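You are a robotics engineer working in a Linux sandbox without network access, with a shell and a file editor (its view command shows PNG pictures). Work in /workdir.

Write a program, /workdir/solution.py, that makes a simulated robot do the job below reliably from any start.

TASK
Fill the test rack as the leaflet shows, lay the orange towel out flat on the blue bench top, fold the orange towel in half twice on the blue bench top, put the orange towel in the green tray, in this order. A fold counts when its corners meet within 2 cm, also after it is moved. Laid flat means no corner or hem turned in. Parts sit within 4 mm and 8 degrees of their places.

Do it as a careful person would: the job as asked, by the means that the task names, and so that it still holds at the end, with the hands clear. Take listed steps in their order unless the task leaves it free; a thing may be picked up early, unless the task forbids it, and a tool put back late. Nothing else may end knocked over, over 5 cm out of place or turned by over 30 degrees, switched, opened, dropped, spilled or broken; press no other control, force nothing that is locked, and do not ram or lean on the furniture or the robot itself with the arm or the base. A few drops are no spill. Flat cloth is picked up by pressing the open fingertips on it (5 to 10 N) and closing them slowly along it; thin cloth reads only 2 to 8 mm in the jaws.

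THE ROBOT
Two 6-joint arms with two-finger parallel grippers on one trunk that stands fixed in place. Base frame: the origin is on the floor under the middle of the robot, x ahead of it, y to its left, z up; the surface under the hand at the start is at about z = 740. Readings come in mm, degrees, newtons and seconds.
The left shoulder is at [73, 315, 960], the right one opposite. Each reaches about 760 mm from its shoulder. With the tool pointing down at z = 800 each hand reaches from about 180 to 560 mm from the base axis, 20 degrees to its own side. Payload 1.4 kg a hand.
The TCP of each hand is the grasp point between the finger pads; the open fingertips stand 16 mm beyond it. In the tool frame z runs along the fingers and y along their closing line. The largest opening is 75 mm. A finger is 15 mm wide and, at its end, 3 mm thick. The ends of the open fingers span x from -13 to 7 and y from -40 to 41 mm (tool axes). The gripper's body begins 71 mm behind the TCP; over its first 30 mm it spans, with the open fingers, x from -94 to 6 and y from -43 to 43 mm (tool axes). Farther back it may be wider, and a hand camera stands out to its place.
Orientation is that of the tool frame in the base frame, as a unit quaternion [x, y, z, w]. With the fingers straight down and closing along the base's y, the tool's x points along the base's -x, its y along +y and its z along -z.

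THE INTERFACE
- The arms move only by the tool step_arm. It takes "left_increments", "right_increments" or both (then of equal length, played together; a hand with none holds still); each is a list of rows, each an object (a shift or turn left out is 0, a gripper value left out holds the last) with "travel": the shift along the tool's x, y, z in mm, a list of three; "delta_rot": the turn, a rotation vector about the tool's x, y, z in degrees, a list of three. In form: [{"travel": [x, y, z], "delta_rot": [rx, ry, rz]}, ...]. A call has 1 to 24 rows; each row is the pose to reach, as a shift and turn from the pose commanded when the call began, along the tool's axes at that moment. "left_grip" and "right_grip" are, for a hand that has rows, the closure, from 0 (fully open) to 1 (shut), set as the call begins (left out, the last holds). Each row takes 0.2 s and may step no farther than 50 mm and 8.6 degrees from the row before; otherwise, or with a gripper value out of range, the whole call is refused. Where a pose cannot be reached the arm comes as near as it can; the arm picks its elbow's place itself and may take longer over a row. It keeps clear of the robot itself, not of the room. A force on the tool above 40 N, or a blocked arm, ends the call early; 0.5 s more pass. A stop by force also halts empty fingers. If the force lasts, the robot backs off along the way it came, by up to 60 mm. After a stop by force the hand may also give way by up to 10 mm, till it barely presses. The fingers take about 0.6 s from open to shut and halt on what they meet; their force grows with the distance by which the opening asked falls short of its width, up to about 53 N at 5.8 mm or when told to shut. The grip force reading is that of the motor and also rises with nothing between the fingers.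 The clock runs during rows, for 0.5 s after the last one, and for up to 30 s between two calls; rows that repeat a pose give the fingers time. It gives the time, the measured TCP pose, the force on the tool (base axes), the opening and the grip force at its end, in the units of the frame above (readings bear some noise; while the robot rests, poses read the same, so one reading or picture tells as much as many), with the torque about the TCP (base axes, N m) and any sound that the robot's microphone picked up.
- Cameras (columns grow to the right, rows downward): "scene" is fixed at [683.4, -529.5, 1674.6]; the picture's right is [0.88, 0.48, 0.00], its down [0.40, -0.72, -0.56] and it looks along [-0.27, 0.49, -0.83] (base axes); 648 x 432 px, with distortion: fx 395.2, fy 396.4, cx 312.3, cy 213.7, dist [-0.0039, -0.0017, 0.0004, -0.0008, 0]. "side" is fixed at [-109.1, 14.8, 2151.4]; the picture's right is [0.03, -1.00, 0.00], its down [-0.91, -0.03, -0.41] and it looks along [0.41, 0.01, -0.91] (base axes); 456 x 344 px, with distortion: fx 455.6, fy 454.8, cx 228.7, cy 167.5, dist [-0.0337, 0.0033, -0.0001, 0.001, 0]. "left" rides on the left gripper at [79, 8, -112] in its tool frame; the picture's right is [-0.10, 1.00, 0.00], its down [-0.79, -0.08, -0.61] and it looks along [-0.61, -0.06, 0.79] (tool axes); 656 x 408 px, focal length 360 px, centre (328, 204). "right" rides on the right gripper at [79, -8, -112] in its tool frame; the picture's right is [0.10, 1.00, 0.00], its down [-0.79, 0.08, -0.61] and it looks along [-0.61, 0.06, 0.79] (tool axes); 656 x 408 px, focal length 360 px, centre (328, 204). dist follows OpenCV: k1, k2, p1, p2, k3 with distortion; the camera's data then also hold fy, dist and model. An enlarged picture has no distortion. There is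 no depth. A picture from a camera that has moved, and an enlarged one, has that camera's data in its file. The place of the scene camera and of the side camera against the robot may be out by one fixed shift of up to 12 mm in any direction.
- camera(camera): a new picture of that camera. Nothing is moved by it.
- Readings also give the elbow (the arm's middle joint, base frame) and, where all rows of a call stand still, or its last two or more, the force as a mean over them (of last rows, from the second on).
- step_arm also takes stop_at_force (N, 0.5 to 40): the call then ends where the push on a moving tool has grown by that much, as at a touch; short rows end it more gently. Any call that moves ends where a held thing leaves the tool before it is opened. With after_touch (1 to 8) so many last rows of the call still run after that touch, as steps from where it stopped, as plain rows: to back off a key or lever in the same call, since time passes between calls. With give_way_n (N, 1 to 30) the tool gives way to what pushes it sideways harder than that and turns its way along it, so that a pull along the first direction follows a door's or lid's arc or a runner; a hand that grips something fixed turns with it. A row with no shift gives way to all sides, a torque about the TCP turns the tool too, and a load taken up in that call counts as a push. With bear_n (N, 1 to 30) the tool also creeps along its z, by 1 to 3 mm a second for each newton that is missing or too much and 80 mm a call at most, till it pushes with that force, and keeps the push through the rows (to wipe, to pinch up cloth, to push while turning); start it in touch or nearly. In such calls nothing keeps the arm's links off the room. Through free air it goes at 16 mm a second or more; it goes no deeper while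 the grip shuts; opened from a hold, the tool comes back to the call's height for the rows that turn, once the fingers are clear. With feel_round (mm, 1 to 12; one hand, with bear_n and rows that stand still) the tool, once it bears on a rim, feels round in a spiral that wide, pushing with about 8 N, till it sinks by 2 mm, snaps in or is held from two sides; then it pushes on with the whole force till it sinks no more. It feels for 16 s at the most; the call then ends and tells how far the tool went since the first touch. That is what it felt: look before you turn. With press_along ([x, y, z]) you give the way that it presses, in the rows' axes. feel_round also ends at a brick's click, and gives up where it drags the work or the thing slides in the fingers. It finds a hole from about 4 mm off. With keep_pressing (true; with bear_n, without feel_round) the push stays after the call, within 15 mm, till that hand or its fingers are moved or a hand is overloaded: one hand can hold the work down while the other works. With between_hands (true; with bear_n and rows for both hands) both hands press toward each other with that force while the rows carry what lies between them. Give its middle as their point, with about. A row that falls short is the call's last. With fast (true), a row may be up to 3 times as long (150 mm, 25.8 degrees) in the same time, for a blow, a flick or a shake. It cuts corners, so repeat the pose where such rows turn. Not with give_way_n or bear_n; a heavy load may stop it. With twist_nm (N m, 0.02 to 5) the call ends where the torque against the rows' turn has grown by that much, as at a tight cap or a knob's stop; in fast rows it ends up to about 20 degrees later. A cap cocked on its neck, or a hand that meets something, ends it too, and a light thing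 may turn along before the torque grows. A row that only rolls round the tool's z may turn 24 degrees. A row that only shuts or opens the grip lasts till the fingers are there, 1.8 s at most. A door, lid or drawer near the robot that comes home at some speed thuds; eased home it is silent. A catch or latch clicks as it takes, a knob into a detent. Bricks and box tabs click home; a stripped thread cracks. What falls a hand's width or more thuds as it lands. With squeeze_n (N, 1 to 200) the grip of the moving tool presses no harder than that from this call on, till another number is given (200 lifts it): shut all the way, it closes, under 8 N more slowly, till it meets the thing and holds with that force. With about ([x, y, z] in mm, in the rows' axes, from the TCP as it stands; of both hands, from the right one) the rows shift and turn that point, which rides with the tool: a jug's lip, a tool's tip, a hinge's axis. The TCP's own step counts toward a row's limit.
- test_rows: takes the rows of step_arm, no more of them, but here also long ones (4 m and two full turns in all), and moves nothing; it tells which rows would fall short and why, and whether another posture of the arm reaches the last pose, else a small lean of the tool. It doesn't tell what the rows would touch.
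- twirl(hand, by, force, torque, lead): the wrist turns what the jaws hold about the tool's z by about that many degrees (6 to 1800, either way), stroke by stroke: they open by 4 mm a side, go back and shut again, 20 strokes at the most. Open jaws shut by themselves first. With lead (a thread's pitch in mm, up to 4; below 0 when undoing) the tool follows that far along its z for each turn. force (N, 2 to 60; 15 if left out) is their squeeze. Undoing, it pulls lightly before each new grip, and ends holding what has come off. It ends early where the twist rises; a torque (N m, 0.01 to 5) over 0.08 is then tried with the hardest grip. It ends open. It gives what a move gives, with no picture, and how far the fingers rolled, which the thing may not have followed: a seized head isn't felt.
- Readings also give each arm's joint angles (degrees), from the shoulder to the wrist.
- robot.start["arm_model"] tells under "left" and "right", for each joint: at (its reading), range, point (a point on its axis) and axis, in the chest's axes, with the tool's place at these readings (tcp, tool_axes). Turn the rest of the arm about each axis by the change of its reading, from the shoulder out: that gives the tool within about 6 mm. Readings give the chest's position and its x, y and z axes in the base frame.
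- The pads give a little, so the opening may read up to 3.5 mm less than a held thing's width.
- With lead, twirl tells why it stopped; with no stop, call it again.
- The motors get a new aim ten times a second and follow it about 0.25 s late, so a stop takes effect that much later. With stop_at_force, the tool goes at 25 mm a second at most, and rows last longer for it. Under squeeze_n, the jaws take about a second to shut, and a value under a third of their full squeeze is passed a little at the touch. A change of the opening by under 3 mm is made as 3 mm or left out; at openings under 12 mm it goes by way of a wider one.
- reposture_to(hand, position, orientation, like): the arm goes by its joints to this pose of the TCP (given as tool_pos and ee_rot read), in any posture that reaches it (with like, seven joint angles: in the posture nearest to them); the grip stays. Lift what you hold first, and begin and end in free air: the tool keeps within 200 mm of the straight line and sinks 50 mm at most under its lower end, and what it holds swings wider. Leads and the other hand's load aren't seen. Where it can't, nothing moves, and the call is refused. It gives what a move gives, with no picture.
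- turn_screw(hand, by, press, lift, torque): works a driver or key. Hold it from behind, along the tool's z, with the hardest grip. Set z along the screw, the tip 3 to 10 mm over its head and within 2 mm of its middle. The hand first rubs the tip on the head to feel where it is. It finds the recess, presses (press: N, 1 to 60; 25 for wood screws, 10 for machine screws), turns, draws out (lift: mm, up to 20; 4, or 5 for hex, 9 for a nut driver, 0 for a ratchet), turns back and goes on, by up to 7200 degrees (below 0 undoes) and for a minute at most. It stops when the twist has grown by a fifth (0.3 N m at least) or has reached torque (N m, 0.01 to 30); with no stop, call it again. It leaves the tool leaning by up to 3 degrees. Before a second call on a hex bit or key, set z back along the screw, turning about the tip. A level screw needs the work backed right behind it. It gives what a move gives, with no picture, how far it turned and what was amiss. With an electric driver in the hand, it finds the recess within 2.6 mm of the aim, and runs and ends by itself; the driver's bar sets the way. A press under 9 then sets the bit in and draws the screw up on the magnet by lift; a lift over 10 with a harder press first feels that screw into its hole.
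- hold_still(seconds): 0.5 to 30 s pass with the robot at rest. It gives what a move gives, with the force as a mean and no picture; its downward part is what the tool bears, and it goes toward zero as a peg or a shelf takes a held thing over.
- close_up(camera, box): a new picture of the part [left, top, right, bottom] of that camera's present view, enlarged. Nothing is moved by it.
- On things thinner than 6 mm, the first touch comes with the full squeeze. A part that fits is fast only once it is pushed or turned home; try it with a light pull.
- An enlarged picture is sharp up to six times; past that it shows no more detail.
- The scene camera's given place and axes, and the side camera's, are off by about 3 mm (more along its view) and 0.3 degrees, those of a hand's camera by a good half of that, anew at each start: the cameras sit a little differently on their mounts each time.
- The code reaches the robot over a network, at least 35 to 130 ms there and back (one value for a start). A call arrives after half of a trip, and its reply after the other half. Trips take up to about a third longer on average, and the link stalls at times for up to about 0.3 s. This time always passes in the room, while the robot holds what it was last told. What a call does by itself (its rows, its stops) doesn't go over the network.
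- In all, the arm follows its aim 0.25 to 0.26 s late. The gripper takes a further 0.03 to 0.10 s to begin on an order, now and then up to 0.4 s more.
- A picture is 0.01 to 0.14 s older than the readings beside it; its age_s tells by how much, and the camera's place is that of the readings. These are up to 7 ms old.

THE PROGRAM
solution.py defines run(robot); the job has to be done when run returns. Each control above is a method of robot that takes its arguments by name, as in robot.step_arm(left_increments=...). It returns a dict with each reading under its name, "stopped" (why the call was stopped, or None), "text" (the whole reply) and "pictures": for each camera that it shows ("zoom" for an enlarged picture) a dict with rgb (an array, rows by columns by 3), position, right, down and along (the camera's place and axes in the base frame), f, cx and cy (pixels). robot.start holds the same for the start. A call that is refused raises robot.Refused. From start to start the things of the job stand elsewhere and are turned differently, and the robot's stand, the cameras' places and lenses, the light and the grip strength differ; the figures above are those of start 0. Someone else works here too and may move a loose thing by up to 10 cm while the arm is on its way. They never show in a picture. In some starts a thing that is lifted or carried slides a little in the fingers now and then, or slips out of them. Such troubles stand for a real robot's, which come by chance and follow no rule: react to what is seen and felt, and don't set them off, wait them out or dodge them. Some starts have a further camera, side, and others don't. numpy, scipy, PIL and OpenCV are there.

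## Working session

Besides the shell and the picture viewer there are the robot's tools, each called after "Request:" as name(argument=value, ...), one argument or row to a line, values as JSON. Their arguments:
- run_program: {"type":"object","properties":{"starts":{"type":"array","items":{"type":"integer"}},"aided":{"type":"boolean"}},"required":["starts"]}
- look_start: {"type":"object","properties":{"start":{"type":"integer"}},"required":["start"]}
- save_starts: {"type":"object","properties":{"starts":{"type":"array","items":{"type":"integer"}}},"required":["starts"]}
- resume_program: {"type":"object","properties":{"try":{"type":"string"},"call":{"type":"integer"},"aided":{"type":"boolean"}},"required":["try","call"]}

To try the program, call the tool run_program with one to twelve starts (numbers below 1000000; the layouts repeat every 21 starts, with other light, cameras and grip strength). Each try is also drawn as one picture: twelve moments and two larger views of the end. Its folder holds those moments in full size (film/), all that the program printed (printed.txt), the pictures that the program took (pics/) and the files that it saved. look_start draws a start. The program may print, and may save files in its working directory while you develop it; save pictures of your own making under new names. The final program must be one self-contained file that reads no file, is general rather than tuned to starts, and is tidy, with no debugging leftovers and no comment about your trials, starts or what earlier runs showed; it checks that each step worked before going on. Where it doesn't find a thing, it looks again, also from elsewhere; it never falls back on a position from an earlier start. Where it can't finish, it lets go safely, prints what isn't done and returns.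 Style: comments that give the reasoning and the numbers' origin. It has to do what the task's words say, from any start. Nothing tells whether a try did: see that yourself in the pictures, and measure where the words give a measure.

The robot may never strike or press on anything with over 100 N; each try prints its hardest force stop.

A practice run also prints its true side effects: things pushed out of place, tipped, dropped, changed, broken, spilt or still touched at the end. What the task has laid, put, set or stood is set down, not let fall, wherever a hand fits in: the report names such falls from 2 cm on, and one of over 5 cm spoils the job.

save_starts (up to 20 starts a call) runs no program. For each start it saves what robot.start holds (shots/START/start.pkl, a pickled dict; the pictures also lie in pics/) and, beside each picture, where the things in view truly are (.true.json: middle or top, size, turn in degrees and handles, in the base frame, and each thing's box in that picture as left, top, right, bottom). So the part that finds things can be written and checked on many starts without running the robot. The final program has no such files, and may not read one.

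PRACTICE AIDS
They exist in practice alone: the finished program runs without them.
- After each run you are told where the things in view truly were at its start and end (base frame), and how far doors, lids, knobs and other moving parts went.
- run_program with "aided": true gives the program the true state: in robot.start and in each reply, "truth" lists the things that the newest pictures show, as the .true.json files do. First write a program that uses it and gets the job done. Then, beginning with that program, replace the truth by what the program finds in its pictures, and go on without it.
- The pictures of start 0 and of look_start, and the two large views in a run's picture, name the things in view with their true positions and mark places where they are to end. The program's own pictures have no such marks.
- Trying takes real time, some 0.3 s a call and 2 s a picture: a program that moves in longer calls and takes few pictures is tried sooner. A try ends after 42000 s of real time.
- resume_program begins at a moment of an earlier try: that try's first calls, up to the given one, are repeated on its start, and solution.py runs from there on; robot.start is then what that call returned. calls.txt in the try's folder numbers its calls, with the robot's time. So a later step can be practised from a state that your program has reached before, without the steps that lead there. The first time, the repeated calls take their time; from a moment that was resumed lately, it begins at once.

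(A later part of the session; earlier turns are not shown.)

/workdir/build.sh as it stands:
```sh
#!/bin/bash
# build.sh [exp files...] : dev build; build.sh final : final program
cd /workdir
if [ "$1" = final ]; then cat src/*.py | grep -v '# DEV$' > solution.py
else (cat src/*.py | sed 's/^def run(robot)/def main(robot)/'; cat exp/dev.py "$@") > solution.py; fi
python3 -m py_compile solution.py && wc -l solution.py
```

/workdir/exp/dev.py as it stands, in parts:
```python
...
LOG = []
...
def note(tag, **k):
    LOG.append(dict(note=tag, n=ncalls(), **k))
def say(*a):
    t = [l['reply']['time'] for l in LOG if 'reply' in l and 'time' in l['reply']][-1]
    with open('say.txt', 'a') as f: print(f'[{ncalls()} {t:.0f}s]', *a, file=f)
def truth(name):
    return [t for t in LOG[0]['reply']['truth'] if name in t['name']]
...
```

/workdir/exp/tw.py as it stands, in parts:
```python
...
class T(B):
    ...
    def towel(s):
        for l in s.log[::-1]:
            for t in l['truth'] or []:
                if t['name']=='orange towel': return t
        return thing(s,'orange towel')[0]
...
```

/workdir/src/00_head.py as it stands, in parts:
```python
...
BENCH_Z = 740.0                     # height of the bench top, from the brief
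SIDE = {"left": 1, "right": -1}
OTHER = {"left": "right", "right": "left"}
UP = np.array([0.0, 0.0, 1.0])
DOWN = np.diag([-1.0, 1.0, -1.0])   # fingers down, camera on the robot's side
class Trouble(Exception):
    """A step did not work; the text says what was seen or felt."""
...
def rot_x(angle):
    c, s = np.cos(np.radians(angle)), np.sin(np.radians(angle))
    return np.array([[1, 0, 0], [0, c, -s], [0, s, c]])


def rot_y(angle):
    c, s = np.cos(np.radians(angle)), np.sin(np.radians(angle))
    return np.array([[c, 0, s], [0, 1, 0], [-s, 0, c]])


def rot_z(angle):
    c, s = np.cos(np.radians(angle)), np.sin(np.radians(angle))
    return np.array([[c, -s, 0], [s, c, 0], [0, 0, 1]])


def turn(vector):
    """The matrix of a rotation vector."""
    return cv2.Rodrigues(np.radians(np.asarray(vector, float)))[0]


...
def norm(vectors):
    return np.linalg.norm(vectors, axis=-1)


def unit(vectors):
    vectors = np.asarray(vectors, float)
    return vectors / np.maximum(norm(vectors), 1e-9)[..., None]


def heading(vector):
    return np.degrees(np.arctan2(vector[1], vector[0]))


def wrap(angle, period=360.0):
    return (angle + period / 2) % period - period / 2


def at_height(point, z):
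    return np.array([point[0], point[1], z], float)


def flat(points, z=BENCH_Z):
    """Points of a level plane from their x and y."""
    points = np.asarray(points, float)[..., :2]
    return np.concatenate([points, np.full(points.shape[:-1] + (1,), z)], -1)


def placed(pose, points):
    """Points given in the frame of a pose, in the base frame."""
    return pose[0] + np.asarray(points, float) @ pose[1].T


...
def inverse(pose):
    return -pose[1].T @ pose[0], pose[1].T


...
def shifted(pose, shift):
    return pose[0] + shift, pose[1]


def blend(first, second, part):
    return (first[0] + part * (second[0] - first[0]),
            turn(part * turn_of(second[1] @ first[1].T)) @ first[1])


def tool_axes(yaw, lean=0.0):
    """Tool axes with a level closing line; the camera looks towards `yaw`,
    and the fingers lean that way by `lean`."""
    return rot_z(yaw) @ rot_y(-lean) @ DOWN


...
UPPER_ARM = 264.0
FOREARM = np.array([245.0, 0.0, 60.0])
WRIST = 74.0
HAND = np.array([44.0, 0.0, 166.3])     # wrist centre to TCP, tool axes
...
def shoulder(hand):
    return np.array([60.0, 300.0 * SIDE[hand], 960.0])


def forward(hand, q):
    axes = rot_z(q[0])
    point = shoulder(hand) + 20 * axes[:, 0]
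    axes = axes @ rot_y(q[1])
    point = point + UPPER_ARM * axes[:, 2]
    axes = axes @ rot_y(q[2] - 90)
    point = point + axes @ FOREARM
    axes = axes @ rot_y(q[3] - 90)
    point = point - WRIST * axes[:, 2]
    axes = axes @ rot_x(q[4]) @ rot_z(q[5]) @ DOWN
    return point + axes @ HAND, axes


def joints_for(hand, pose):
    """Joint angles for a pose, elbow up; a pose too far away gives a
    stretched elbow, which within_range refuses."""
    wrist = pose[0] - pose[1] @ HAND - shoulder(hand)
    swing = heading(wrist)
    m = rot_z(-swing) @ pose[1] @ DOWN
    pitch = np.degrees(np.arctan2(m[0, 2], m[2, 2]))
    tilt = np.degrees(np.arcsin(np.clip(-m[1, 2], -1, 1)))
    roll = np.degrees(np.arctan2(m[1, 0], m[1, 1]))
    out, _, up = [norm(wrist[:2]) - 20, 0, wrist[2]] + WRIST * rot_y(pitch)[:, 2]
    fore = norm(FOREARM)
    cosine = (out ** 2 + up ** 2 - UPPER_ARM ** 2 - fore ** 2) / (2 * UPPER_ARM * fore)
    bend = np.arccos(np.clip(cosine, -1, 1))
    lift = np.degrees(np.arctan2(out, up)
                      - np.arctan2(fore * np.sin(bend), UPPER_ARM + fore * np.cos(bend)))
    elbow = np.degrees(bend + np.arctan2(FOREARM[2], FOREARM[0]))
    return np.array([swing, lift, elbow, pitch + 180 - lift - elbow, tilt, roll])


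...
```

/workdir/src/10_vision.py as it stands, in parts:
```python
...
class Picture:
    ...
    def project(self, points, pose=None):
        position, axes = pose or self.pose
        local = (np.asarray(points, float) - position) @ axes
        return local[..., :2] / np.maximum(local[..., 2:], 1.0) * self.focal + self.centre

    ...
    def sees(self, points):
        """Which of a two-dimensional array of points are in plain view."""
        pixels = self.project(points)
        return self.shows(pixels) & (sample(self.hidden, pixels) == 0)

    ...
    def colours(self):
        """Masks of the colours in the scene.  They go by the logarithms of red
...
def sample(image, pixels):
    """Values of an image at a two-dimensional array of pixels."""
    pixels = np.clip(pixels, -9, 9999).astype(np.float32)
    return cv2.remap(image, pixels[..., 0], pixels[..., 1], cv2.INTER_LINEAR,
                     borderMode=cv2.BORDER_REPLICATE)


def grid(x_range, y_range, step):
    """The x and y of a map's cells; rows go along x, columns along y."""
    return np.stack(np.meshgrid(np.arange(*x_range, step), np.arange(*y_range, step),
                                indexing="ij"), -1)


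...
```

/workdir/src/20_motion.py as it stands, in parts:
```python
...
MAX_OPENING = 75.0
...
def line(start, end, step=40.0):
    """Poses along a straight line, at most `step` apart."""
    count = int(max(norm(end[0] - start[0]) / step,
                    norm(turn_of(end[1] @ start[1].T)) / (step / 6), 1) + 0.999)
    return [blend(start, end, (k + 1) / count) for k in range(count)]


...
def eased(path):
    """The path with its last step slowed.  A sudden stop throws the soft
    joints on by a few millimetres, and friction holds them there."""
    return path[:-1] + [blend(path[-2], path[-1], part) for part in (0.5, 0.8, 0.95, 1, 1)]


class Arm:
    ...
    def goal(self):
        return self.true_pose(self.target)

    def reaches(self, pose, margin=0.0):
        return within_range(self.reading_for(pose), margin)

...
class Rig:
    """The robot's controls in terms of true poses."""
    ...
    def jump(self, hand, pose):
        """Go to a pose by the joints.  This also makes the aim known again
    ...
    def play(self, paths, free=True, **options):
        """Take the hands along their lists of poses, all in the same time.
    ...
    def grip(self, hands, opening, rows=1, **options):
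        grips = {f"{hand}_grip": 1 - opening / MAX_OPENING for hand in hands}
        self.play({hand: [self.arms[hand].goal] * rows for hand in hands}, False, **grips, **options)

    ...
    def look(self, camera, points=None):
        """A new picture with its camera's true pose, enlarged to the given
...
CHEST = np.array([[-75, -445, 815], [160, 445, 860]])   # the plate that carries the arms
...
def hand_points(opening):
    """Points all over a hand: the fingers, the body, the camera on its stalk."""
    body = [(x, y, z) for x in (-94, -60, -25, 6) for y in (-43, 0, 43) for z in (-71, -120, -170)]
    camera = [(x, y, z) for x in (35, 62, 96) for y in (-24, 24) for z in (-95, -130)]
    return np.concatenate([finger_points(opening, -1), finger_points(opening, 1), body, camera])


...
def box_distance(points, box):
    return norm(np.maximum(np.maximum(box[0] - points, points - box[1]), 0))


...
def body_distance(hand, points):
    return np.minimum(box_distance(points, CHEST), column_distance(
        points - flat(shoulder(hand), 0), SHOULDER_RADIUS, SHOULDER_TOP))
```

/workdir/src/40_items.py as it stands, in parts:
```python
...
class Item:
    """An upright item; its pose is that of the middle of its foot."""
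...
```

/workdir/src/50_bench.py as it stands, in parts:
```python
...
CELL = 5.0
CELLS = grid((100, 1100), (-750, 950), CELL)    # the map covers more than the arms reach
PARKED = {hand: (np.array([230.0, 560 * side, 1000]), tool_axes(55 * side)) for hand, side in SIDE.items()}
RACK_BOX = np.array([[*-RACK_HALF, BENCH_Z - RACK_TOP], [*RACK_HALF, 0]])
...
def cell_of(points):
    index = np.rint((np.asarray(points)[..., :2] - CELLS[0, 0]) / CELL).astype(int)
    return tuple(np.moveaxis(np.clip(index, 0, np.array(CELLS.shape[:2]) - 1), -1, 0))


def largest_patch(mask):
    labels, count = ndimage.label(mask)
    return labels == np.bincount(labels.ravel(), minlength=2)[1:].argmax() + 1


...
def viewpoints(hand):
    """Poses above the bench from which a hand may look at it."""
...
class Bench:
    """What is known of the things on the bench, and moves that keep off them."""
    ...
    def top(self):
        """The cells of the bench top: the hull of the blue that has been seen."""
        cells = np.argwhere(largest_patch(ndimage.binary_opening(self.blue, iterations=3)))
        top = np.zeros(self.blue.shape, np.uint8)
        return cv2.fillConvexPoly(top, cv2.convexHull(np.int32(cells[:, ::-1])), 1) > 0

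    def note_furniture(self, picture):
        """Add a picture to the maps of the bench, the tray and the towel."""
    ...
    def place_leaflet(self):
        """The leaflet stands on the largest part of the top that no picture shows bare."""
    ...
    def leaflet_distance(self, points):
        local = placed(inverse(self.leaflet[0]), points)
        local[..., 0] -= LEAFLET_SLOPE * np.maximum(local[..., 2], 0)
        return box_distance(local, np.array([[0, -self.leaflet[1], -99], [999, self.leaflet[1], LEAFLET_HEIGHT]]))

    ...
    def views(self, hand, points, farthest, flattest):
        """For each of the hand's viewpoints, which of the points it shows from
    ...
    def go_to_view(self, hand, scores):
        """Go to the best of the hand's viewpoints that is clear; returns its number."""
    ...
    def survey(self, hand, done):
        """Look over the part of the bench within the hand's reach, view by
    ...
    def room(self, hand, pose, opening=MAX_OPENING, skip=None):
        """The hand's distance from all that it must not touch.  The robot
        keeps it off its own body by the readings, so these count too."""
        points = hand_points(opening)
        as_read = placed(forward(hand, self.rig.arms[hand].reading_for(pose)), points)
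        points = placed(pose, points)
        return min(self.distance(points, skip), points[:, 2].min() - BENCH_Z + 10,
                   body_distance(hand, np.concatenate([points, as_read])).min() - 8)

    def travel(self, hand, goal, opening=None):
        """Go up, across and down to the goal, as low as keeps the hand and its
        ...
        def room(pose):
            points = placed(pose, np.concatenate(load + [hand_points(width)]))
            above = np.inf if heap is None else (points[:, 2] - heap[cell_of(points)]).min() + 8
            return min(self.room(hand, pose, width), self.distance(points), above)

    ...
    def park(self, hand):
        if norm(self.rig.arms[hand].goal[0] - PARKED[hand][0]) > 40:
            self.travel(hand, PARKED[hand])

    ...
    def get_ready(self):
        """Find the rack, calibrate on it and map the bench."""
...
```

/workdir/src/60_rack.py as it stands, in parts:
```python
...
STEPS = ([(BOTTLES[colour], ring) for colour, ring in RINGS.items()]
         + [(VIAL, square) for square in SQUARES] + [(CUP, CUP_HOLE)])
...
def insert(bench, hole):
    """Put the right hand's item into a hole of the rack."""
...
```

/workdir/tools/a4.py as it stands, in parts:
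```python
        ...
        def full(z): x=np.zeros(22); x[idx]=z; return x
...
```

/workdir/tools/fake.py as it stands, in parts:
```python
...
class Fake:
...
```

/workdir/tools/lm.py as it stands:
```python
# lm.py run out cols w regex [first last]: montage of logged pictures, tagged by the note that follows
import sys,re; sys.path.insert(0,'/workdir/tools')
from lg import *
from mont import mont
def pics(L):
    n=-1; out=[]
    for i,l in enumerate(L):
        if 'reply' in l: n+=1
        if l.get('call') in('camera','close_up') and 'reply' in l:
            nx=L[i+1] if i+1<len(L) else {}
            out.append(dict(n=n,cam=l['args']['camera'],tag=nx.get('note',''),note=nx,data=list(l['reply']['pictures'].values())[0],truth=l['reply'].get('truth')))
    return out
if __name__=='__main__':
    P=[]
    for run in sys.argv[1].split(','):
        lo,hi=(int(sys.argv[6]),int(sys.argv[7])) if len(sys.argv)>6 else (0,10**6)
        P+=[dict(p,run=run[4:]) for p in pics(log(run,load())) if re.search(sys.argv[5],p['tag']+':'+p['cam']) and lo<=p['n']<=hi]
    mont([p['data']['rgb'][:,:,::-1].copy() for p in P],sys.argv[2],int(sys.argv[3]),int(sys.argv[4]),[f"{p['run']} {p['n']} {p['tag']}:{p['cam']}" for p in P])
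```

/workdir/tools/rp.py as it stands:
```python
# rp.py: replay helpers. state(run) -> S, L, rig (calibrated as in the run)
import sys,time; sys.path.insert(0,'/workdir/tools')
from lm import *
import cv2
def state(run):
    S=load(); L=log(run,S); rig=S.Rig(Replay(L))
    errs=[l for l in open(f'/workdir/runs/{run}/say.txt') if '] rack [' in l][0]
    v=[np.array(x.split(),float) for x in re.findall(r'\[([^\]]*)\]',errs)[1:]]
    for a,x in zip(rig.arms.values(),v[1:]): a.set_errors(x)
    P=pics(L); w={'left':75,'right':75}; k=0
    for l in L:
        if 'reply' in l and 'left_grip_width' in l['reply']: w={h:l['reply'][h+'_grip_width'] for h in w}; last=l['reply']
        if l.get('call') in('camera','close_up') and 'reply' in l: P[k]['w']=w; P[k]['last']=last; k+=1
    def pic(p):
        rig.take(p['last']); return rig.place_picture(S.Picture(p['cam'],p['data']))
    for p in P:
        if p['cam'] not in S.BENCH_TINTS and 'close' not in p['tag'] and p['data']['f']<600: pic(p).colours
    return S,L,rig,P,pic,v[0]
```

```bash
cd /workdir && python3 - <<'E'
s=open('src/00_head.py').read()
a=s.index('def forward'); b=s.index('def joints_for')
s=s[:a]+'''def chain(hand, q):
    """Shoulder, elbow, wrist pitch axis and wrist centre, and the tool's axes."""
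    axes = rot_z(q[0])
    points = [shoulder(hand) + 20 * axes[:, 0]]
    for angle, link in ((q[1], UPPER_ARM * UP), (q[2] - 90, FOREARM), (q[3] - 90, -WRIST * UP)):
        axes = axes @ rot_y(angle)
        points.append(points[-1] + axes @ link)
    return points, axes @ rot_x(q[4]) @ rot_z(q[5]) @ DOWN


def forward(hand, q):
    points, axes = chain(hand, q)
    return points[-1] + axes @ HAND, axes


'''+s[b:]
open('src/00_head.py','w').write(s)
s=open('src/20_motion.py').read()
s+='''def arm_balls(hand, pose):
    """Middles and radii of balls that cover an arm and its hand."""
    joints = np.array(chain(hand, joints_for(hand, pose))[0])
    links = np.concatenate([np.linspace(a, b, count) for a, b, count in zip(joints, joints[1:], (4, 6, 3))])
    hand = np.array([(0, 0, 0, 20), (-20, 0, -40, 42), (-25, 0, -95, 55), (-62, 0, -95, 55), (79, 0, -112, 28)])
    return np.concatenate([links, placed(pose, hand[:, :3])]), np.append(np.full(len(links), 48), hand[:, 3])


def arms_apart(poses):
    """The gap between the arms when the hands have these poses."""
    (left, left_radii), (right, right_radii) = (arm_balls(hand, poses[hand]) for hand in SIDE)
    return (norm(left[:, None] - right) - left_radii[:, None] - right_radii).min()


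'''
open('src/20_motion.py','w').write(s)
s=open('src/50_bench.py').read()
s=s.replace('''                   body_distance(hand, np.concatenate([points, as_read])).min() - 8)''','''                   body_distance(hand, np.concatenate([points, as_read])).min() - 8,
                   arms_apart({hand: pose, OTHER[hand]: self.rig.arms[OTHER[hand]].goal}) - 10)''')
open('src/50_bench.py','w').write(s)
E
cat > src/70_cloth.py <<'E'
# ---------------------------------------------------------- seeing the towel

TOWEL = 300.0       # its side and its thickness, measured in pictures
LAYER = 5.0
FINE = 2.0
PLAN = grid((120, 960), (-640, 860), FINE)


class Outline:
    """The towel as seen from above: what a picture shows orange and none
    shows bare, on a map at the height z."""

    def __init__(self, bench, z=BENCH_Z + LAYER / 2):
        self.bench, self.z = bench, z
        self.orange, self.bare = np.zeros((2,) + PLAN.shape[:2], bool)
        self.on_top = ndimage.binary_erosion(bench.top)[cell_of(PLAN)]
        self.cells = self.border = np.zeros((0, 2))
        self.sure = np.zeros(0, bool)   # which points of the border have bare ground beside them

    def add(self, picture):
        note("outline")  # DEV
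        points = flat(PLAN, self.z)
        pixels, seen = picture.project(points), picture.sees(points)
        self.orange |= seen & (sample(picture.colours["orange"], pixels) > 0.5)
        self.bare |= seen & (sample(picture.colours["bench"] + picture.colours["green"], pixels) > 0.5)
        mask = ndimage.binary_closing(self.orange & ~self.bare & self.on_top, iterations=2)
        mask = ndimage.binary_fill_holes(largest_patch(ndimage.binary_opening(mask)))
        if mask.sum() > 100:
            border = max(cv2.findContours(np.uint8(mask), cv2.RETR_EXTERNAL, cv2.CHAIN_APPROX_NONE)[0], key=len)
            border = tuple(border[:, 0, ::-1].T)
            self.cells, self.border = PLAN[mask], PLAN[border]
            self.sure = ndimage.binary_dilation((self.bare | ~self.on_top) & ~mask, iterations=6)[border]
        return self

    def tip(self, near, reach=30.0):
        """The corner that sticks out most within `reach` of a point, and the
        direction of its bisector into the towel."""
        close = self.border[norm(self.border - near) < reach]
        if not len(close):
            raise Trouble("the towel's corner is not where it was")
        tip = min(close, key=lambda point: (norm(self.cells - point) < 30).sum())
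        inward = unit(self.cells[norm(self.cells - tip) < 50].mean(0) - tip)
        return close[close @ inward < (close @ inward).min() + FINE].mean(0), inward


def see_towel(bench, hands, z=BENCH_Z + LAYER / 2, expected=None):
    """The towel's outline, from the fixed cameras and from as many views of
    the free hands as it takes to see bare ground all round it."""
    rig, outline = bench.rig, Outline(bench, z)
    for camera in rig.fixed:
        outline.add(rig.look(camera))
    used = {hand: np.zeros(len(viewpoints(hand)[0])) for hand in hands}
    searched = flat(CELLS[::12, ::12][bench.top[::12, ::12]])
    for count in range(6):
        if len(outline.border):
            if count and outline.sure.mean() > 0.97:
                break
            points, weights = flat(outline.border[::8]), np.where(outline.sure[::8], 0.2, 1)
        else:
            points, weights = searched, np.ones(len(searched))
        scores = {hand: bench.views(hand, points, 560, 45) @ weights / (1 + used[hand]) / (
            1 + norm(viewpoints(hand)[0] - rig.arms[hand].goal[0]) / 2000) for hand in hands}
        for hand in sorted(hands, key=lambda hand: -scores[hand].max()):
            best = bench.go_to_view(hand, scores[hand])
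            if best is not None:
                used[hand] += norm(viewpoints(hand)[0] - viewpoints(hand)[0][best]) < 100
                outline.add(rig.look(hand))
                break
    if not len(outline.border):
        raise Trouble("the towel is not to be seen")
    bench.towel[:] = False
    bench.towel[cell_of(outline.cells)] = True
    return outline


# -------------------------------------------------------- handling the towel

PINCH = 40.0        # so much cloth is gathered between the jaws
INSET = 22.0        # from a corner to its pinch: both fingers just stand on the cloth
PRESS = 7.5         # the middle of the brief's 5 to 10 N
FINGER_END = np.array([2.0, 0, 16])


def touching(spot, axes):
    """The pose at which the fingertips are at a spot."""
    return spot - axes @ FINGER_END, axes


def fingertips_of(pose):
    return placed(pose, FINGER_END)


def give(hand, pose, force):
    """How far the soft arm must be sent past a contact to press with a force.
    It yields 1 mm for each newton at 325 mm from its shoulder."""
    return force * max(norm(pose[0][:2] - shoulder(hand)[:2]) / 325, 0.9) ** 2


def leaning(arm, pose):
    """The pose, leaned along the arm by as little as brings it within reach."""
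    axis = np.cross(unit(flat(pose[0] - shoulder(arm.hand), 0)), UP)
    for lean in sorted(range(-30, 91, 2), key=abs):
        leaned = touching(fingertips_of(pose), turn(lean * axis) @ pose[1])
        if arm.reaches(leaned, 1):
            return leaned
    raise Trouble(f"the {arm.hand} hand can't reach {pose[0].round()}")


def carry(rig, *stations, step=40.0, **options):
    """Take one hand, or both in step, through stations: poses by hand."""
    last = {hand: rig.arms[hand].goal for hand in stations[0]}
    paths = {hand: [pose] for hand, pose in last.items()}
    for station in stations:
        count = max(len(line(last[hand], station[hand], step)) for hand in last)
        for hand, path in paths.items():
            path += [leaning(rig.arms[hand], blend(last[hand], station[hand], (k + 1) / count)) for k in range(count)]
        last = station
    rig.play({hand: eased(path)[1:] for hand, path in paths.items()}, **options)


def plan_touch(bench, hand, spot, yaw, period=180):
    """The pose with both fingertips on a spot whose yaw is nearest the one
    wanted, and which leans least; None if there is none."""
    arm = bench.rig.arms[hand]
    choices = itertools.product(yaw + np.arange(-180, 180, 10), (0, 8, 16, 24, 32, 40, -10))
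    out = heading(spot - shoulder(hand))
    for turned, lean in sorted(choices, key=lambda c: abs(wrap(c[0] - yaw, period)) + abs(c[1])
                               + 0.05 * abs(wrap(c[0] - out))):
        pose = touching(spot, tool_axes(turned, lean))
        ends = shifted(pose, -give(hand, pose, PRESS) * UP), look_from(pose)
        if all(arm.reaches(end, 2) for end in ends) and min(
                bench.room(hand, pose, PINCH), bench.room(hand, ends[1])) > 5:
            return pose
    return None


def look_from(pose):
    """From here the camera sees 50 mm all round the spot, past the open fingers."""
    return shifted(pose, -100 * pose[1][:, 2])


def press(rig, poses, force, **options):
    """Bring the fingertips down on their spots.  Where they meet something
    sooner or later than expected, the aim is set right."""
    depths = {hand: give(hand, pose, force) for hand, pose in poses.items()}
    carry(rig, {hand: shifted(pose, 20 * UP) for hand, pose in poses.items()},
          {hand: shifted(pose, -depths[hand] * UP) for hand, pose in poses.items()}, step=15, free=False, **options)
    for _ in range(2):
        errors = {hand: rig.arms[hand].pose[0][2] - rig.arms[hand].goal[0][2] - depths[hand] for hand in poses}
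        say("  press", [(hand, round(errors[hand], 1), round(depths[hand]), rig.arms[hand].force) for hand in poses])  # DEV
        if all(abs(errors[hand]) < 0.3 * depths[hand] for hand in poses):
            break
        carry(rig, {hand: shifted(rig.arms[hand].goal, errors[hand] * UP) for hand in poses}, free=False)


def pinch(bench, hand, outline, near, yaw=None):
    """Pinch the towel's corner that lies near a point.  Closing across the
    bisector folds the tip into the jaws, so that no flap hangs beside them."""
    rig, arm = bench.rig, bench.rig.arms[hand]
    for looks in range(4):
        near, inward = outline.tip(near)
        spot = flat(near + INSET * inward, BENCH_Z + LAYER)
        pose = plan_touch(bench, hand, spot, heading(inward) if yaw is None else yaw)
        if pose is None:
            raise Trouble(f"the {hand} hand can't get at the towel's corner")
        if looks and norm(look_from(pose)[0] - arm.goal[0]) < 40:
            break
        bench.travel(hand, look_from(pose), MAX_OPENING)
        outline = Outline(bench).add(rig.look(hand))
    note("pinch", hand=hand, tip=near, inward=inward, pose=pose)  # DEV
    press(rig, {hand: pose}, PRESS, **{f"{hand}_grip": 1 - PINCH / MAX_OPENING})
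    rig.grip([hand], 0, 6, squeeze_n=45)
    width = arm.width  # DEV
    carry(rig, {hand: shifted(pose, 15 * UP)}, step=15, free=False)
    say("pinch", hand, near, "in", round(heading(inward)), "yaw", round(heading(np.cross(pose[1][:, 1], UP))), "lean", round(np.degrees(np.arccos(-pose[1][2, 2]))), "w", width, arm.width)  # DEV
    check_pinch(rig, [hand])


def check_pinch(rig, hands):
    for hand in hands:
        if rig.arms[hand].width < 1.2:      # the brief: cloth reads 2 mm or more
            raise Trouble(f"the {hand} hand does not hold the towel")


def lay(bench, ends, way, length):
    """Hang the towel, which reaches `length` below the hands, clear of the
    bench and draw it out along `way` until the hands are at their `ends`."""
    rig = bench.rig
    high = BENCH_Z + length + 45

    def station(back, z):
        return {hand: (at_height(pose[0] - back * way, z), pose[1]) for hand, pose in ends.items()}

    start = station(length + 25, high)
    risen = {hand: blend(rig.arms[hand].goal, pose, 0.4) for hand, pose in start.items()}
    carry(rig, {hand: (at_height(pose[0], high - 40), pose[1]) for hand, pose in risen.items()}, start, free=False)
    check_pinch(rig, ends)
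    snap("hang")  # DEV
    carry(rig, station(25, next(iter(ends.values()))[0][2] + 25), ends, step=25, free=False)
    check_pinch(rig, ends)
    snap("laid")  # DEV


def let_go(rig, hands):
    rig.grip(hands, PINCH + 10, 2, squeeze_n=200)
    carry(rig, {hand: shifted(rig.arms[hand].goal, 90 * UP) for hand in hands}, step=20, free=False)


E
cat > src/80_towel.py <<'E'
# ---------------------------------------------------------- spreading it out

SQUARE = TOWEL / 2 * np.array([(-1, 1), (1, 1), (-1, -1), (1, -1)])     # near and far left, near and far right
X, Y = np.eye(3)[:2]


def work_place(bench):
    """The middle of a free square of the bench that both hands reach well."""
    points = flat(CELLS, BENCH_Z + 10)
    free = np.min([CELL * ndimage.distance_transform_edt(bench.top) + 25, bench.leaflet_distance(points),
                   box_distance(points, bench.tray), box_distance(placed(inverse(bench.rack), points), RACK_BOX) - 10], 0)
    free = ndimage.minimum_filter(free, int(TOWEL / CELL) + 1)
    reach = np.max([norm(CELLS + TOWEL / 2 * np.array([1, SIDE[hand]]) - shoulder(hand)[:2]) for hand in SIDE], 0)
    # Nearer than 100 mm to the chest plate the hands' cameras have no room.
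    score = np.where(CELLS[..., 0] - TOWEL / 2 >= CHEST[1, 0] + 95, np.minimum(free, 50) - 0.1 * reach, -np.inf)
    return flat(CELLS.reshape(-1, 2)[score.argmax()])


def held_at(point, height, yaw):
    return touching(flat(point, BENCH_Z + height), tool_axes(yaw))


def spread(bench, place, outline):
    """Take hold of two neighbouring corners and lay the towel out by them.

    Hung by any point, its lowest point is a corner.  Stretched between that
    point and that corner, its lowest point is a corner next to the first."""
    rig, left, right = bench.rig, bench.rig.arms["left"], bench.rig.arms["right"]
    bench.park("right")
    middle = outline.cells.mean(0)
    near = max(outline.border, key=lambda p: FIRST(p, middle))
    pinch(bench, "left", outline, near)
    end = place + [-40, 2 ** 0.5 * TOWEL - 100, 0]
    lay(bench, {"left": held_at(end, 25, -30)}, Y, 2 ** 0.5 * TOWEL - 20)
    outline = see_towel(bench, ["right"])
    near = outline.border[norm(outline.border - end[:2]).argmax()]
    pinch(bench, "right", outline, near)
    span = norm(fingertips_of(left.goal)[:2] - fingertips_of(right.goal)[:2])
    far = place + [TOWEL / 2 - 25, -TOWEL / 2 + 30, 0]
    lay(bench, {"left": held_at(far + span * Y, 30, -20), "right": held_at(far, 30, 60)}, X, 0.85 * TOWEL)
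    let_go(rig, ["left"])
    outline = see_towel(bench, ["left"])
    near = outline.border[outline.border[:, 0].argmin()]
    pinch(bench, "left", outline, near)
    lay_flat(bench, place)


def lay_flat(bench, place):
    inset = INSET / 2 ** 0.5
    lay(bench, {hand: held_at(place + (TOWEL / 2 - inset) * (side * Y - X), DROP, -45 * side) for hand, side in SIDE.items()},
        -X, TOWEL - inset)
    let_go(bench.rig, list(SIDE))


E
cat >> exp/dev.py <<'E'
DEV = {}
def snap(tag, cam=None):
    rig = DEV.get('rig')
    if rig is None: return
    for cam in ([cam] if cam else list(rig.fixed)[:DEV.get('cams', 1)]):
        c = DEV.get('mid', np.array([450, 150, 800.]))
        rig.look(cam, c + np.array([(x, y, z) for x in (-220, 220) for y in (-280, 280) for z in (-60, 200 if tag == 'hang' else 0)])); note('snap-' + tag)
    t = tw()
    say('snap', tag, np.int32(t['own_corners']).tolist(), t['lies_open'], 'w', [a.width for a in rig.arms.values()], 'wall', int(time.time() - DEV['t0']))
def tw():
    for l in LOG[::-1]:
        for t in (l.get('reply') or {}).get('truth') or []:
            if t['name'] == 'orange towel': return t
def clear(bench):
    rig = bench.rig; h = 'left'
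    items = {tuple(t['centre']): t for t in LOG[0]['reply']['truth'] if t['name'].startswith('sample') or 'bottle' in t['name']}
    b = truth('blue bench')[0]['top']; bench.park('right')
    for c, t in sorted(items.items(), key=lambda a: -a[0][1]):
        c = np.array(c); yaw = heading(c - shoulder(h))
        if 'vial' in t['name']: yaw = yaw + wrap(t['yaw'] - yaw, 90)
        g = leaning(rig.arms[h], (at_height(c, 780), tool_axes(yaw))); up = shifted(g, 100 * UP)
        carry(rig, {h: up}, {h: g}, step=45, left_grip=0.3); rig.grip([h], 0, 1)
        d = np.array([max(b[0] - 420, 130), max(b[1] + 500, 600), 900.]) if b[0] > 540 else np.array([200, b[1] + 700, 900.])
        carry(rig, {h: up}, {h: (d, tool_axes(70))}, step=45); rig.grip([h], 50, 1)
def quick(robot):
    bench = Bench(Rig(robot)); DEV.update(rig=bench.rig, t0=time.time())
    bench.get_ready(); say("rack", bench.rack[0], *[arm.errors for arm in bench.rig.arms.values()])
    bench.survey('left', lambda: True); bench.items = []; bench.place_leaflet()
    bench.racked = {hole: Item(kind, (flat(hole, -22), np.eye(3))) for kind, hole in STEPS}
    clear(bench); bench.park('left')
    return bench
E
cat > exp/t1.py <<'E'
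def main(robot):
    global FIRST, DROP
    v = int(abs(robot.start['left_tool_pos'][0]) * 10)
    DROP = (12, 25)[v % 2]
    bench = quick(robot); place = work_place(bench); DEV['mid'] = place + 60 * UP
    FIRST = lambda p, m: -norm(p - shoulder('left')[:2])
    say('place', place, 'DROP', DROP)
    spread(bench, place, see_towel(bench, ['left']))
    bench.park('left'); bench.park('right'); DEV['cams'] = 2; snap('end')
    o = see_towel(bench, list(SIDE)); say(cv2.minAreaRect(np.float32(o.border)), len(o.cells) * 4)
E
./build.sh exp/t1.py; cat > tools/c7.py <<'E'
from rp import *
# kinematic dry run of the towel sequence
from fake import Fake
for s in (1,3,13,5):
    S,L,rig,P,pic,r=state(f'009_start{s}'); b=S.Bench(rig); b.rack=(r,S.rot_z(0))
    n=int(re.findall(r'\[(\d+) \d+s\] items',open(f'runs/009_start{s}/say.txt').read())[0])
    for p in P:
        if p['n']<=n and p['data']['f']<600: b.note_furniture(pic(p))
    b.place_leaflet(); place=S.work_place(b); print(s,place)
    f=Fake(s,S); rig.robot=f; S.say=S.note=S.snap=lambda *a,**k:None
    for h in S.SIDE: rig.jump(h,S.PARKED[h])
    t=time.time(); o=S.Outline(b).add(pic([p for p in P if p['cam']=='scene'][0])); print(time.time()-t,len(o.cells)*4,o.sure.mean())
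    S.check_pinch=lambda *a:None
    def show(tag): print('  ',tag,[(a.goal[0].round().tolist(),round(np.degrees(np.arccos(-a.goal[1][2,2])))) for a in rig.arms.values()],round(S.arms_apart({h:a.goal for h,a in rig.arms.items()})),[round(b.room(h,a.goal,0)) for h,a in rig.arms.items()])
    S.snap=show
    def pinch(h,spot,yaw):
        p=S.plan_touch(b,h,S.flat(spot,745),yaw); b.travel(h,S.look_from(p)); S.carry(rig,{h:p}); show('pinch')
    X,Y=S.X,S.Y; T=300
    near=max(o.border,key=lambda p:-S.norm(p-[60,300])); near,inw=o.tip(near); pinch('left',near+22*inw,S.heading(inw))
    end = place + [-40, 2 ** 0.5 * T - 100, 0]
    S.lay(b, {"left": S.held_at(end, 25, -30)}, Y, 2 ** 0.5 * T - 20)
    span=300; pinch('right',end-span*Y,90)
    far = place + [T / 2 - 25, -T / 2 + 30, 0]
    S.lay(b, {"left": S.held_at(far + span * Y, 30, -20), "right": S.held_at(far, 30, 60)}, X, 0.85 * T)
    S.let_go(rig,['left']); pinch('left',far+[-230,170,0],10); S.DROP=12; S.lay_flat(b,place); print(f.t)
E
python3 tools/c7.py
```

```text
1876 solution.py
1 [510.   0. 740.]
0.09454584121704102 29028 0.8233333333333334
   pinch [([612.0, 384.0, 761.0], 16), ([230.0, -560.0, 1000.0], 0)] 524 [14, 145]
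   hang [([461.0, -95.0, 1182.0], 62), ([230.0, -560.0, 1000.0], 0)] 354 [333, 145]
   laid [([472.0, 323.0, 781.0], 0), ([230.0, -560.0, 1000.0], 0)] 521 [35, 145]
   pinch [([472.0, 323.0, 781.0], 0), ([470.0, 22.0, 761.0], 16)] 134 [35, 14]
   hang [([355.0, 180.0, 1040.0], 6), ([354.0, -119.0, 1040.0], 8)] 128 [118, 118]
   laid [([631.0, 181.0, 786.0], 22), ([630.0, -120.0, 785.0], 22)] 137 [38, 38]/workdir/tools/c7.py:14: RuntimeWarning: invalid value encountered in arccos
  def show(tag): print('  ',tag,[(a.goal[0].round().tolist(),round(np.degrees(np.arccos(-a.goal[1][2,2])))) for a in rig.arms.values()],round(S.arms_apart({h:a.goal for h,a in rig.arms.items()})),[round(b.room(h,a.goal,0)) for h,a in rig.arms.items()])
Traceback (most recent call last):
  File "/workdir/tools/c7.py", line 25, in <module>
    S.let_go(rig,['left']); pinch('left',far+[-230,170,0],10); S.DROP=12; S.lay_flat(b,place); print(f.t)
                            ~~~~~^^^^^^^^^^^^^^^^^^^^^^^^^^^^
  File "/workdir/tools/c7.py", line 17, in pinch
    p=S.plan_touch(b,h,S.flat(spot,745),yaw); b.travel(h,S.look_from(p)); S.carry(rig,{h:p}); show('pinch')
                                                                                              ~~~~^^^^^^^^^
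  File "/workdir/tools/c7.py", line 14, in show
    def show(tag): print('  ',tag,[(a.goal[0].round().tolist(),round(np.degrees(np.arccos(-a.goal[1][2,2])))) for a in rig.arms.values()],round(S.arms_apart({h:a.goal for h,a in rig.arms.items()})),[round(b.room(h,a.goal,0)) for h,a in rig.arms.items()])
                                                               ~~~~~^^^^^^^^^^^^^^^^^^^^^^^^^^^^^^^^^^^^^^^^
ValueError: cannot convert float NaN to integer
```

```bash
cd /workdir && sed -i 's/np.arccos(-a.goal\[1\]\[2,2\])/np.arccos(min(1,-a.goal[1][2,2]))/' tools/c7.py && sed -i 's/np.arccos(-pose\[1\]\[2, 2\])/np.arccos(min(1, -pose[1][2, 2]))/' src/70_cloth.py && ./build.sh exp/t1.py && python3 tools/c7.py; python3 - <<'E'
import sys; sys.path.insert(0,'/workdir/tools')
import u
print([(i,int(abs(u.start(i)['left_tool_pos'][0])*10)%2) for i in range(21)])
E
```

```text
1876 solution.py
1 [510.   0. 740.]
0.09209656715393066 29028 0.8233333333333334
   pinch [([612.0, 384.0, 761.0], 16), ([230.0, -560.0, 1000.0], 0)] 524 [14, 145]
   hang [([461.0, -95.0, 1182.0], 62), ([230.0, -560.0, 1000.0], 0)] 354 [333, 145]
   laid [([472.0, 323.0, 781.0], 0), ([230.0, -560.0, 1000.0], 0)] 521 [35, 145]
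   pinch [([472.0, 323.0, 781.0], 0), ([470.0, 22.0, 761.0], 16)] 134 [35, 14]
   hang [([355.0, 180.0, 1040.0], 6), ([354.0, -119.0, 1040.0], 8)] 128 [118, 118]
   laid [([631.0, 181.0, 786.0], 22), ([630.0, -120.0, 785.0], 22)] 137 [38, 38]
   pinch [([407.0, 50.0, 761.0], 0), ([630.0, -120.0, 785.0], 22)] 102 [15, 38]
   hang [([673.0, 137.0, 1064.0], 56), ([673.0, -137.0, 1064.0], 56)] 128 [118, 118]
   laid [([377.0, 133.0, 768.0], 0), ([377.0, -133.0, 768.0], 0)] 68 [22, 22]
61.4
3 [405.  35. 740.]
0.0701894760131836 28112 0.6951566951566952
   pinch [([442.0, 356.0, 761.0], 0), ([230.0, -560.0, 1000.0], 0)] 524 [15, 145]
   hang [([358.0, -61.0, 1185.0], 50), ([230.0, -560.0, 1000.0], 0)] 327 [273, 145]
   laid [([367.0, 358.0, 781.0], 0), ([230.0, -560.0, 1000.0], 0)] 523 [35, 145]
   pinch [([367.0, 358.0, 781.0], 0), ([365.0, 61.0, 761.0], 0)] 102 [35, 15]
   hang [([249.0, 215.0, 1040.0], 10), ([250.0, -85.0, 1040.0], 8)] 134 [73, 124]
   laid [([532.0, 214.0, 786.0], 0), ([529.0, -84.0, 786.0], 6)] 121 [7, 39]
   pinch [([302.0, 85.0, 761.0], 0), ([529.0, -84.0, 786.0], 6)] 121 [15, 39]
   hang [([572.0, 171.0, 1067.0], 38), ([571.0, -102.0, 1067.0], 42)] 120 [95, 110]
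   laid [([272.0, 168.0, 768.0], 0), ([272.0, -98.0, 768.0], 0)] 68 [19, 15]
61.199999999999996
13 [405. 500. 740.]
0.06861042976379395 30556 0.2558139534883721
   pinch [([373.0, 436.0, 761.0], 0), ([230.0, -560.0, 1000.0], 0)] 529 [15, 147]
   hang [([357.0, 391.0, 1187.0], 38), ([230.0, -560.0, 1000.0], 0)] 524 [202, 147]
   laid [([364.0, 819.0, 780.0], 20), ([230.0, -560.0, 1000.0], 0)] 537 [34, 147]
[(0, 0), (1, 0), (2, 1), (3, 1), (4, 0), (5, 1), (6, 0), (7, 0), (8, 1), (9, 1), (10, 1), (11, 0), (12, 1), (13, 1), (14, 0), (15, 1), (16, 1), (17, 1), (18, 0), (19, 0), (20, 1)]Traceback (most recent call last):
  File "/workdir/tools/c7.py", line 22, in <module>
    span=300; pinch('right',end-span*Y,90)
              ~~~~~^^^^^^^^^^^^^^^^^^^^^^^
  File "/workdir/tools/c7.py", line 17, in pinch
    p=S.plan_touch(b,h,S.flat(spot,745),yaw); b.travel(h,S.look_from(p)); S.carry(rig,{h:p}); show('pinch')
                                                         ~~~~~~~~~~~^^^
  File "/workdir/solution.py", line 1675, in look_from
    return shifted(pose, -100 * pose[1][:, 2])
                                ~~~~^^^
TypeError: 'NoneType' object is not subscriptable
```

```bash
cd /workdir && cat > /tmp/d.py <<'E'
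import sys; sys.path.insert(0,'/workdir/tools')
from rp import *
s=13
S,L,rig,P,pic,r=state(f'009_start{s}'); b=S.Bench(rig); b.rack=(r,S.rot_z(0))
n=int(re.findall(r'\[(\d+) \d+s\] items',open(f'runs/009_start{s}/say.txt').read())[0])
for p in P:
    if p['n']<=n and p['data']['f']<600: b.note_furniture(pic(p))
b.place_leaflet(); print(b.leaflet,b.tray)
for y in (35,185,335,385): print(b.leaflet_distance(np.array([555,y,750.])))
E
python3 /tmp/d.py
```

```text
((array([616.3,  72.8, 740. ]), array([[ 1. , -0.2,  0. ],
       [ 0.2,  1. ,  0. ],
       [ 0. ,  0. ,  1. ]])), np.float64(233.17920034122972)) [[ 315. -280.  740.]
 [ 530.  -10.  770.]]
69.56297000112795
40.14554973040026
37.5551182613723
85.0242316366339
```

```bash
cd /workdir && python3 - <<'E'
s=open('src/80_towel.py').read()
s=s.replace('''    # Nearer than 100 mm to the chest plate the hands' cameras have no room.
    score = np.where(CELLS[..., 0] - TOWEL / 2 >= CHEST[1, 0] + 95, np.minimum(free, 50) - 0.1 * reach, -np.inf)
''','''    score = np.minimum(free, 50) - 0.1 * reach - np.maximum(reach - 635, 0)     # 635 takes 36 degrees of lean
    score[CELLS[..., 0] - TOWEL / 2 < CHEST[1, 0] + 95] = -np.inf               # room for the hands' cameras
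''')
open('src/80_towel.py','w').write(s)
s=open('src/70_cloth.py').read()
s=s.replace("start = station(length + 25, high)","start = station(length + 30, high)")
s=s.replace("    carry(rig, station(25, next","    carry(rig, station(length + 30, high - 20), station(25, next")
open('src/70_cloth.py','w').write(s)
s=open('exp/t1.py').read()
s=s.replace("    FIRST = lambda p, m: -norm(p - shoulder('left')[:2])\n","""    k = (v // 2) % 3
    FIRST = [lambda p, m: -norm(p - shoulder('left')[:2]), lambda p, m: -norm(p - m + [15, 0]), lambda p, m: -p[1] - 0.5 * p[0]][k]
""").replace("'DROP', DROP","'DROP', DROP, 'first', k")
open('exp/t1.py','w').write(s)
E
./build.sh exp/t1.py && python3 tools/c7.py | tail -20; python3 - <<'E'
import sys; sys.path.insert(0,'/workdir/tools')
import u
print([(i,int(abs(u.start(i)['left_tool_pos'][0])*10)%6) for i in range(21)])
E
```

```text
1877 solution.py
   laid [([367.0, 483.0, 781.0], 0), ([230.0, -560.0, 1000.0], 0)] 529 [35, 147]
   pinch [([367.0, 483.0, 781.0], 0), ([365.0, 180.0, 760.0], 24)] 151 [35, 13]
   hang [([244.0, 339.0, 1040.0], 10), ([244.0, 39.0, 1040.0], 12)] 131 [66, 121]
   laid [([532.0, 339.0, 786.0], 0), ([526.0, 38.0, 786.0], 20)] 145 [0, 38]
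   pinch [([302.0, 210.0, 761.0], 0), ([526.0, 38.0, 786.0], 20)] 117 [15, 38]
   hang [([577.0, 293.0, 1068.0], 34), ([575.0, 20.0, 1065.0], 52)] 129 [62, 109]
   laid [([272.0, 293.0, 768.0], 0), ([272.0, 27.0, 768.0], 0)] 68 [15, 2]
66.39999999999999
5 [415.   0. 740.]
0.07857036590576172 30932 0.5076452599388379
   pinch [([388.0, 258.0, 761.0], 0), ([230.0, -560.0, 1000.0], 0)] 518 [15, 147]
   hang [([368.0, -100.0, 1184.0], 56), ([230.0, -560.0, 1000.0], 0)] 304 [294, 147]
   laid [([377.0, 323.0, 781.0], 0), ([230.0, -560.0, 1000.0], 0)] 521 [35, 147]
   pinch [([377.0, 323.0, 781.0], 0), ([375.0, 26.0, 761.0], 0)] 102 [35, 15]
   hang [([255.0, 180.0, 1040.0], 8), ([254.0, -121.0, 1040.0], 12)] 140 [84, 98]
   laid [([541.0, 180.0, 786.0], 4), ([539.0, -119.0, 786.0], 8)] 123 [40, 39]
   pinch [([312.0, 50.0, 761.0], 0), ([539.0, -119.0, 786.0], 8)] 117 [15, 39]
   hang [([586.0, 136.0, 1067.0], 42), ([585.0, -136.0, 1066.0], 44)] 122 [112, 112]
   laid [([282.0, 133.0, 768.0], 0), ([282.0, -133.0, 768.0], 0)] 68 [22, 22]
67.4
[(0, 4), (1, 2), (2, 5), (3, 1), (4, 2), (5, 5), (6, 2), (7, 0), (8, 1), (9, 3), (10, 1), (11, 2), (12, 3), (13, 3), (14, 0), (15, 1), (16, 5), (17, 3), (18, 2), (19, 4), (20, 3)]
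```

```bash
cd /workdir && python3 - <<'E'
import re
s=open('src/70_cloth.py').read()
a=s.index('def leaning'); b=s.index('def plan_touch')
s=s[:a]+'''def leaning(bench, hand, pose):
    """The pose, leaned along the arm by as little as brings it within reach
    and keeps the hand's body off the leaflet."""
    spot = fingertips_of(pose)
    axis, gap = np.cross(unit(flat(spot - shoulder(hand), 0)), UP), min(12, bench.leaflet_distance(spot) - 15)
    for lean in sorted(range(-30, 91, 2), key=abs):
        leaned = touching(spot, turn(lean * axis) @ pose[1])
        if bench.rig.arms[hand].reaches(leaned, 1) and bench.leaflet_distance(placed(leaned, hand_points(0))).min() > gap:
            return leaned
    raise Trouble(f"the {hand} hand can't reach {spot.round()}")


def carry(bench, *stations, step=40.0, **options):
    """Take one hand, or both in step, through stations: poses by hand."""
    last = {hand: bench.rig.arms[hand].goal for hand in stations[0]}
    paths = {hand: [pose] for hand, pose in last.items()}
    for station in stations:
        count = max(len(line(last[hand], station[hand], step)) for hand in last)
        for hand, path in paths.items():
            path += [leaning(bench, hand, blend(last[hand], station[hand], (k + 1) / count)) for k in range(count)]
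        last = station
    bench.rig.play({hand: eased(path)[1:] for hand, path in paths.items()}, **options)


'''+s[b:]
s=s.replace('carry(rig,','carry(bench,').replace('def press(rig, poses, force, **options):','def press(bench, poses, force, **options):').replace('press(rig,','press(bench,')
s=s.replace('    depths = {hand: give','    rig, depths = bench.rig, {hand: give')
s=s.replace('def let_go(rig, hands):\n','def let_go(bench, hands):\n    rig = bench.rig\n')
open('src/70_cloth.py','w').write(s)
s=open('src/80_towel.py').read()
s=s.replace('let_go(rig,','let_go(bench,').replace('let_go(bench.rig,','let_go(bench,')
open('src/80_towel.py','w').write(s)
s=open('exp/dev.py').read()
s=s.replace('carry(rig,','carry(bench,').replace('leaning(rig.arms[h],','leaning(bench, h,')
open('exp/dev.py','w').write(s)
s=open('tools/c7.py').read()
s=s.replace('S.carry(rig,','S.carry(b,').replace('S.let_go(rig,','S.let_go(b,')
s+='''    S.LOG[:]=[dict(reply=f.start)]; S.clear(b)
'''
open('tools/c7.py','w').write(s)
E
./build.sh exp/t1.py && python3 tools/c7.py | tail -20
```

```text
1880 solution.py
   laid [([367.0, 483.0, 781.0], 0), ([230.0, -560.0, 1000.0], 0)] 529 [35, 147]
   pinch [([367.0, 483.0, 781.0], 0), ([365.0, 180.0, 760.0], 24)] 151 [35, 13]
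   hang [([244.0, 339.0, 1040.0], 10), ([244.0, 39.0, 1040.0], 12)] 131 [66, 121]
   laid [([526.0, 339.0, 786.0], 20), ([526.0, 38.0, 786.0], 20)] 134 [13, 38]
   pinch [([302.0, 210.0, 761.0], 0), ([526.0, 38.0, 786.0], 20)] 117 [15, 38]
   hang [([577.0, 293.0, 1068.0], 34), ([575.0, 20.0, 1065.0], 52)] 129 [62, 109]
   laid [([272.0, 293.0, 768.0], 0), ([272.0, 27.0, 768.0], 0)] 68 [15, 2]
65.19999999999999
5 [415.   0. 740.]
0.07874512672424316 30932 0.5076452599388379
   pinch [([388.0, 258.0, 761.0], 0), ([230.0, -560.0, 1000.0], 0)] 518 [15, 147]
   hang [([368.0, -100.0, 1184.0], 56), ([230.0, -560.0, 1000.0], 0)] 304 [294, 147]
   laid [([377.0, 323.0, 781.0], 0), ([230.0, -560.0, 1000.0], 0)] 521 [35, 147]
   pinch [([377.0, 323.0, 781.0], 0), ([375.0, 26.0, 761.0], 0)] 102 [35, 15]
   hang [([255.0, 180.0, 1040.0], 8), ([254.0, -121.0, 1040.0], 12)] 140 [84, 98]
   laid [([541.0, 180.0, 786.0], 4), ([539.0, -119.0, 786.0], 8)] 123 [40, 39]
   pinch [([312.0, 50.0, 761.0], 0), ([539.0, -119.0, 786.0], 8)] 117 [15, 39]
   hang [([586.0, 136.0, 1067.0], 42), ([585.0, -136.0, 1066.0], 44)] 122 [112, 112]
   laid [([282.0, 133.0, 768.0], 0), ([282.0, -133.0, 768.0], 0)] 68 [22, 22]
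67.4
```

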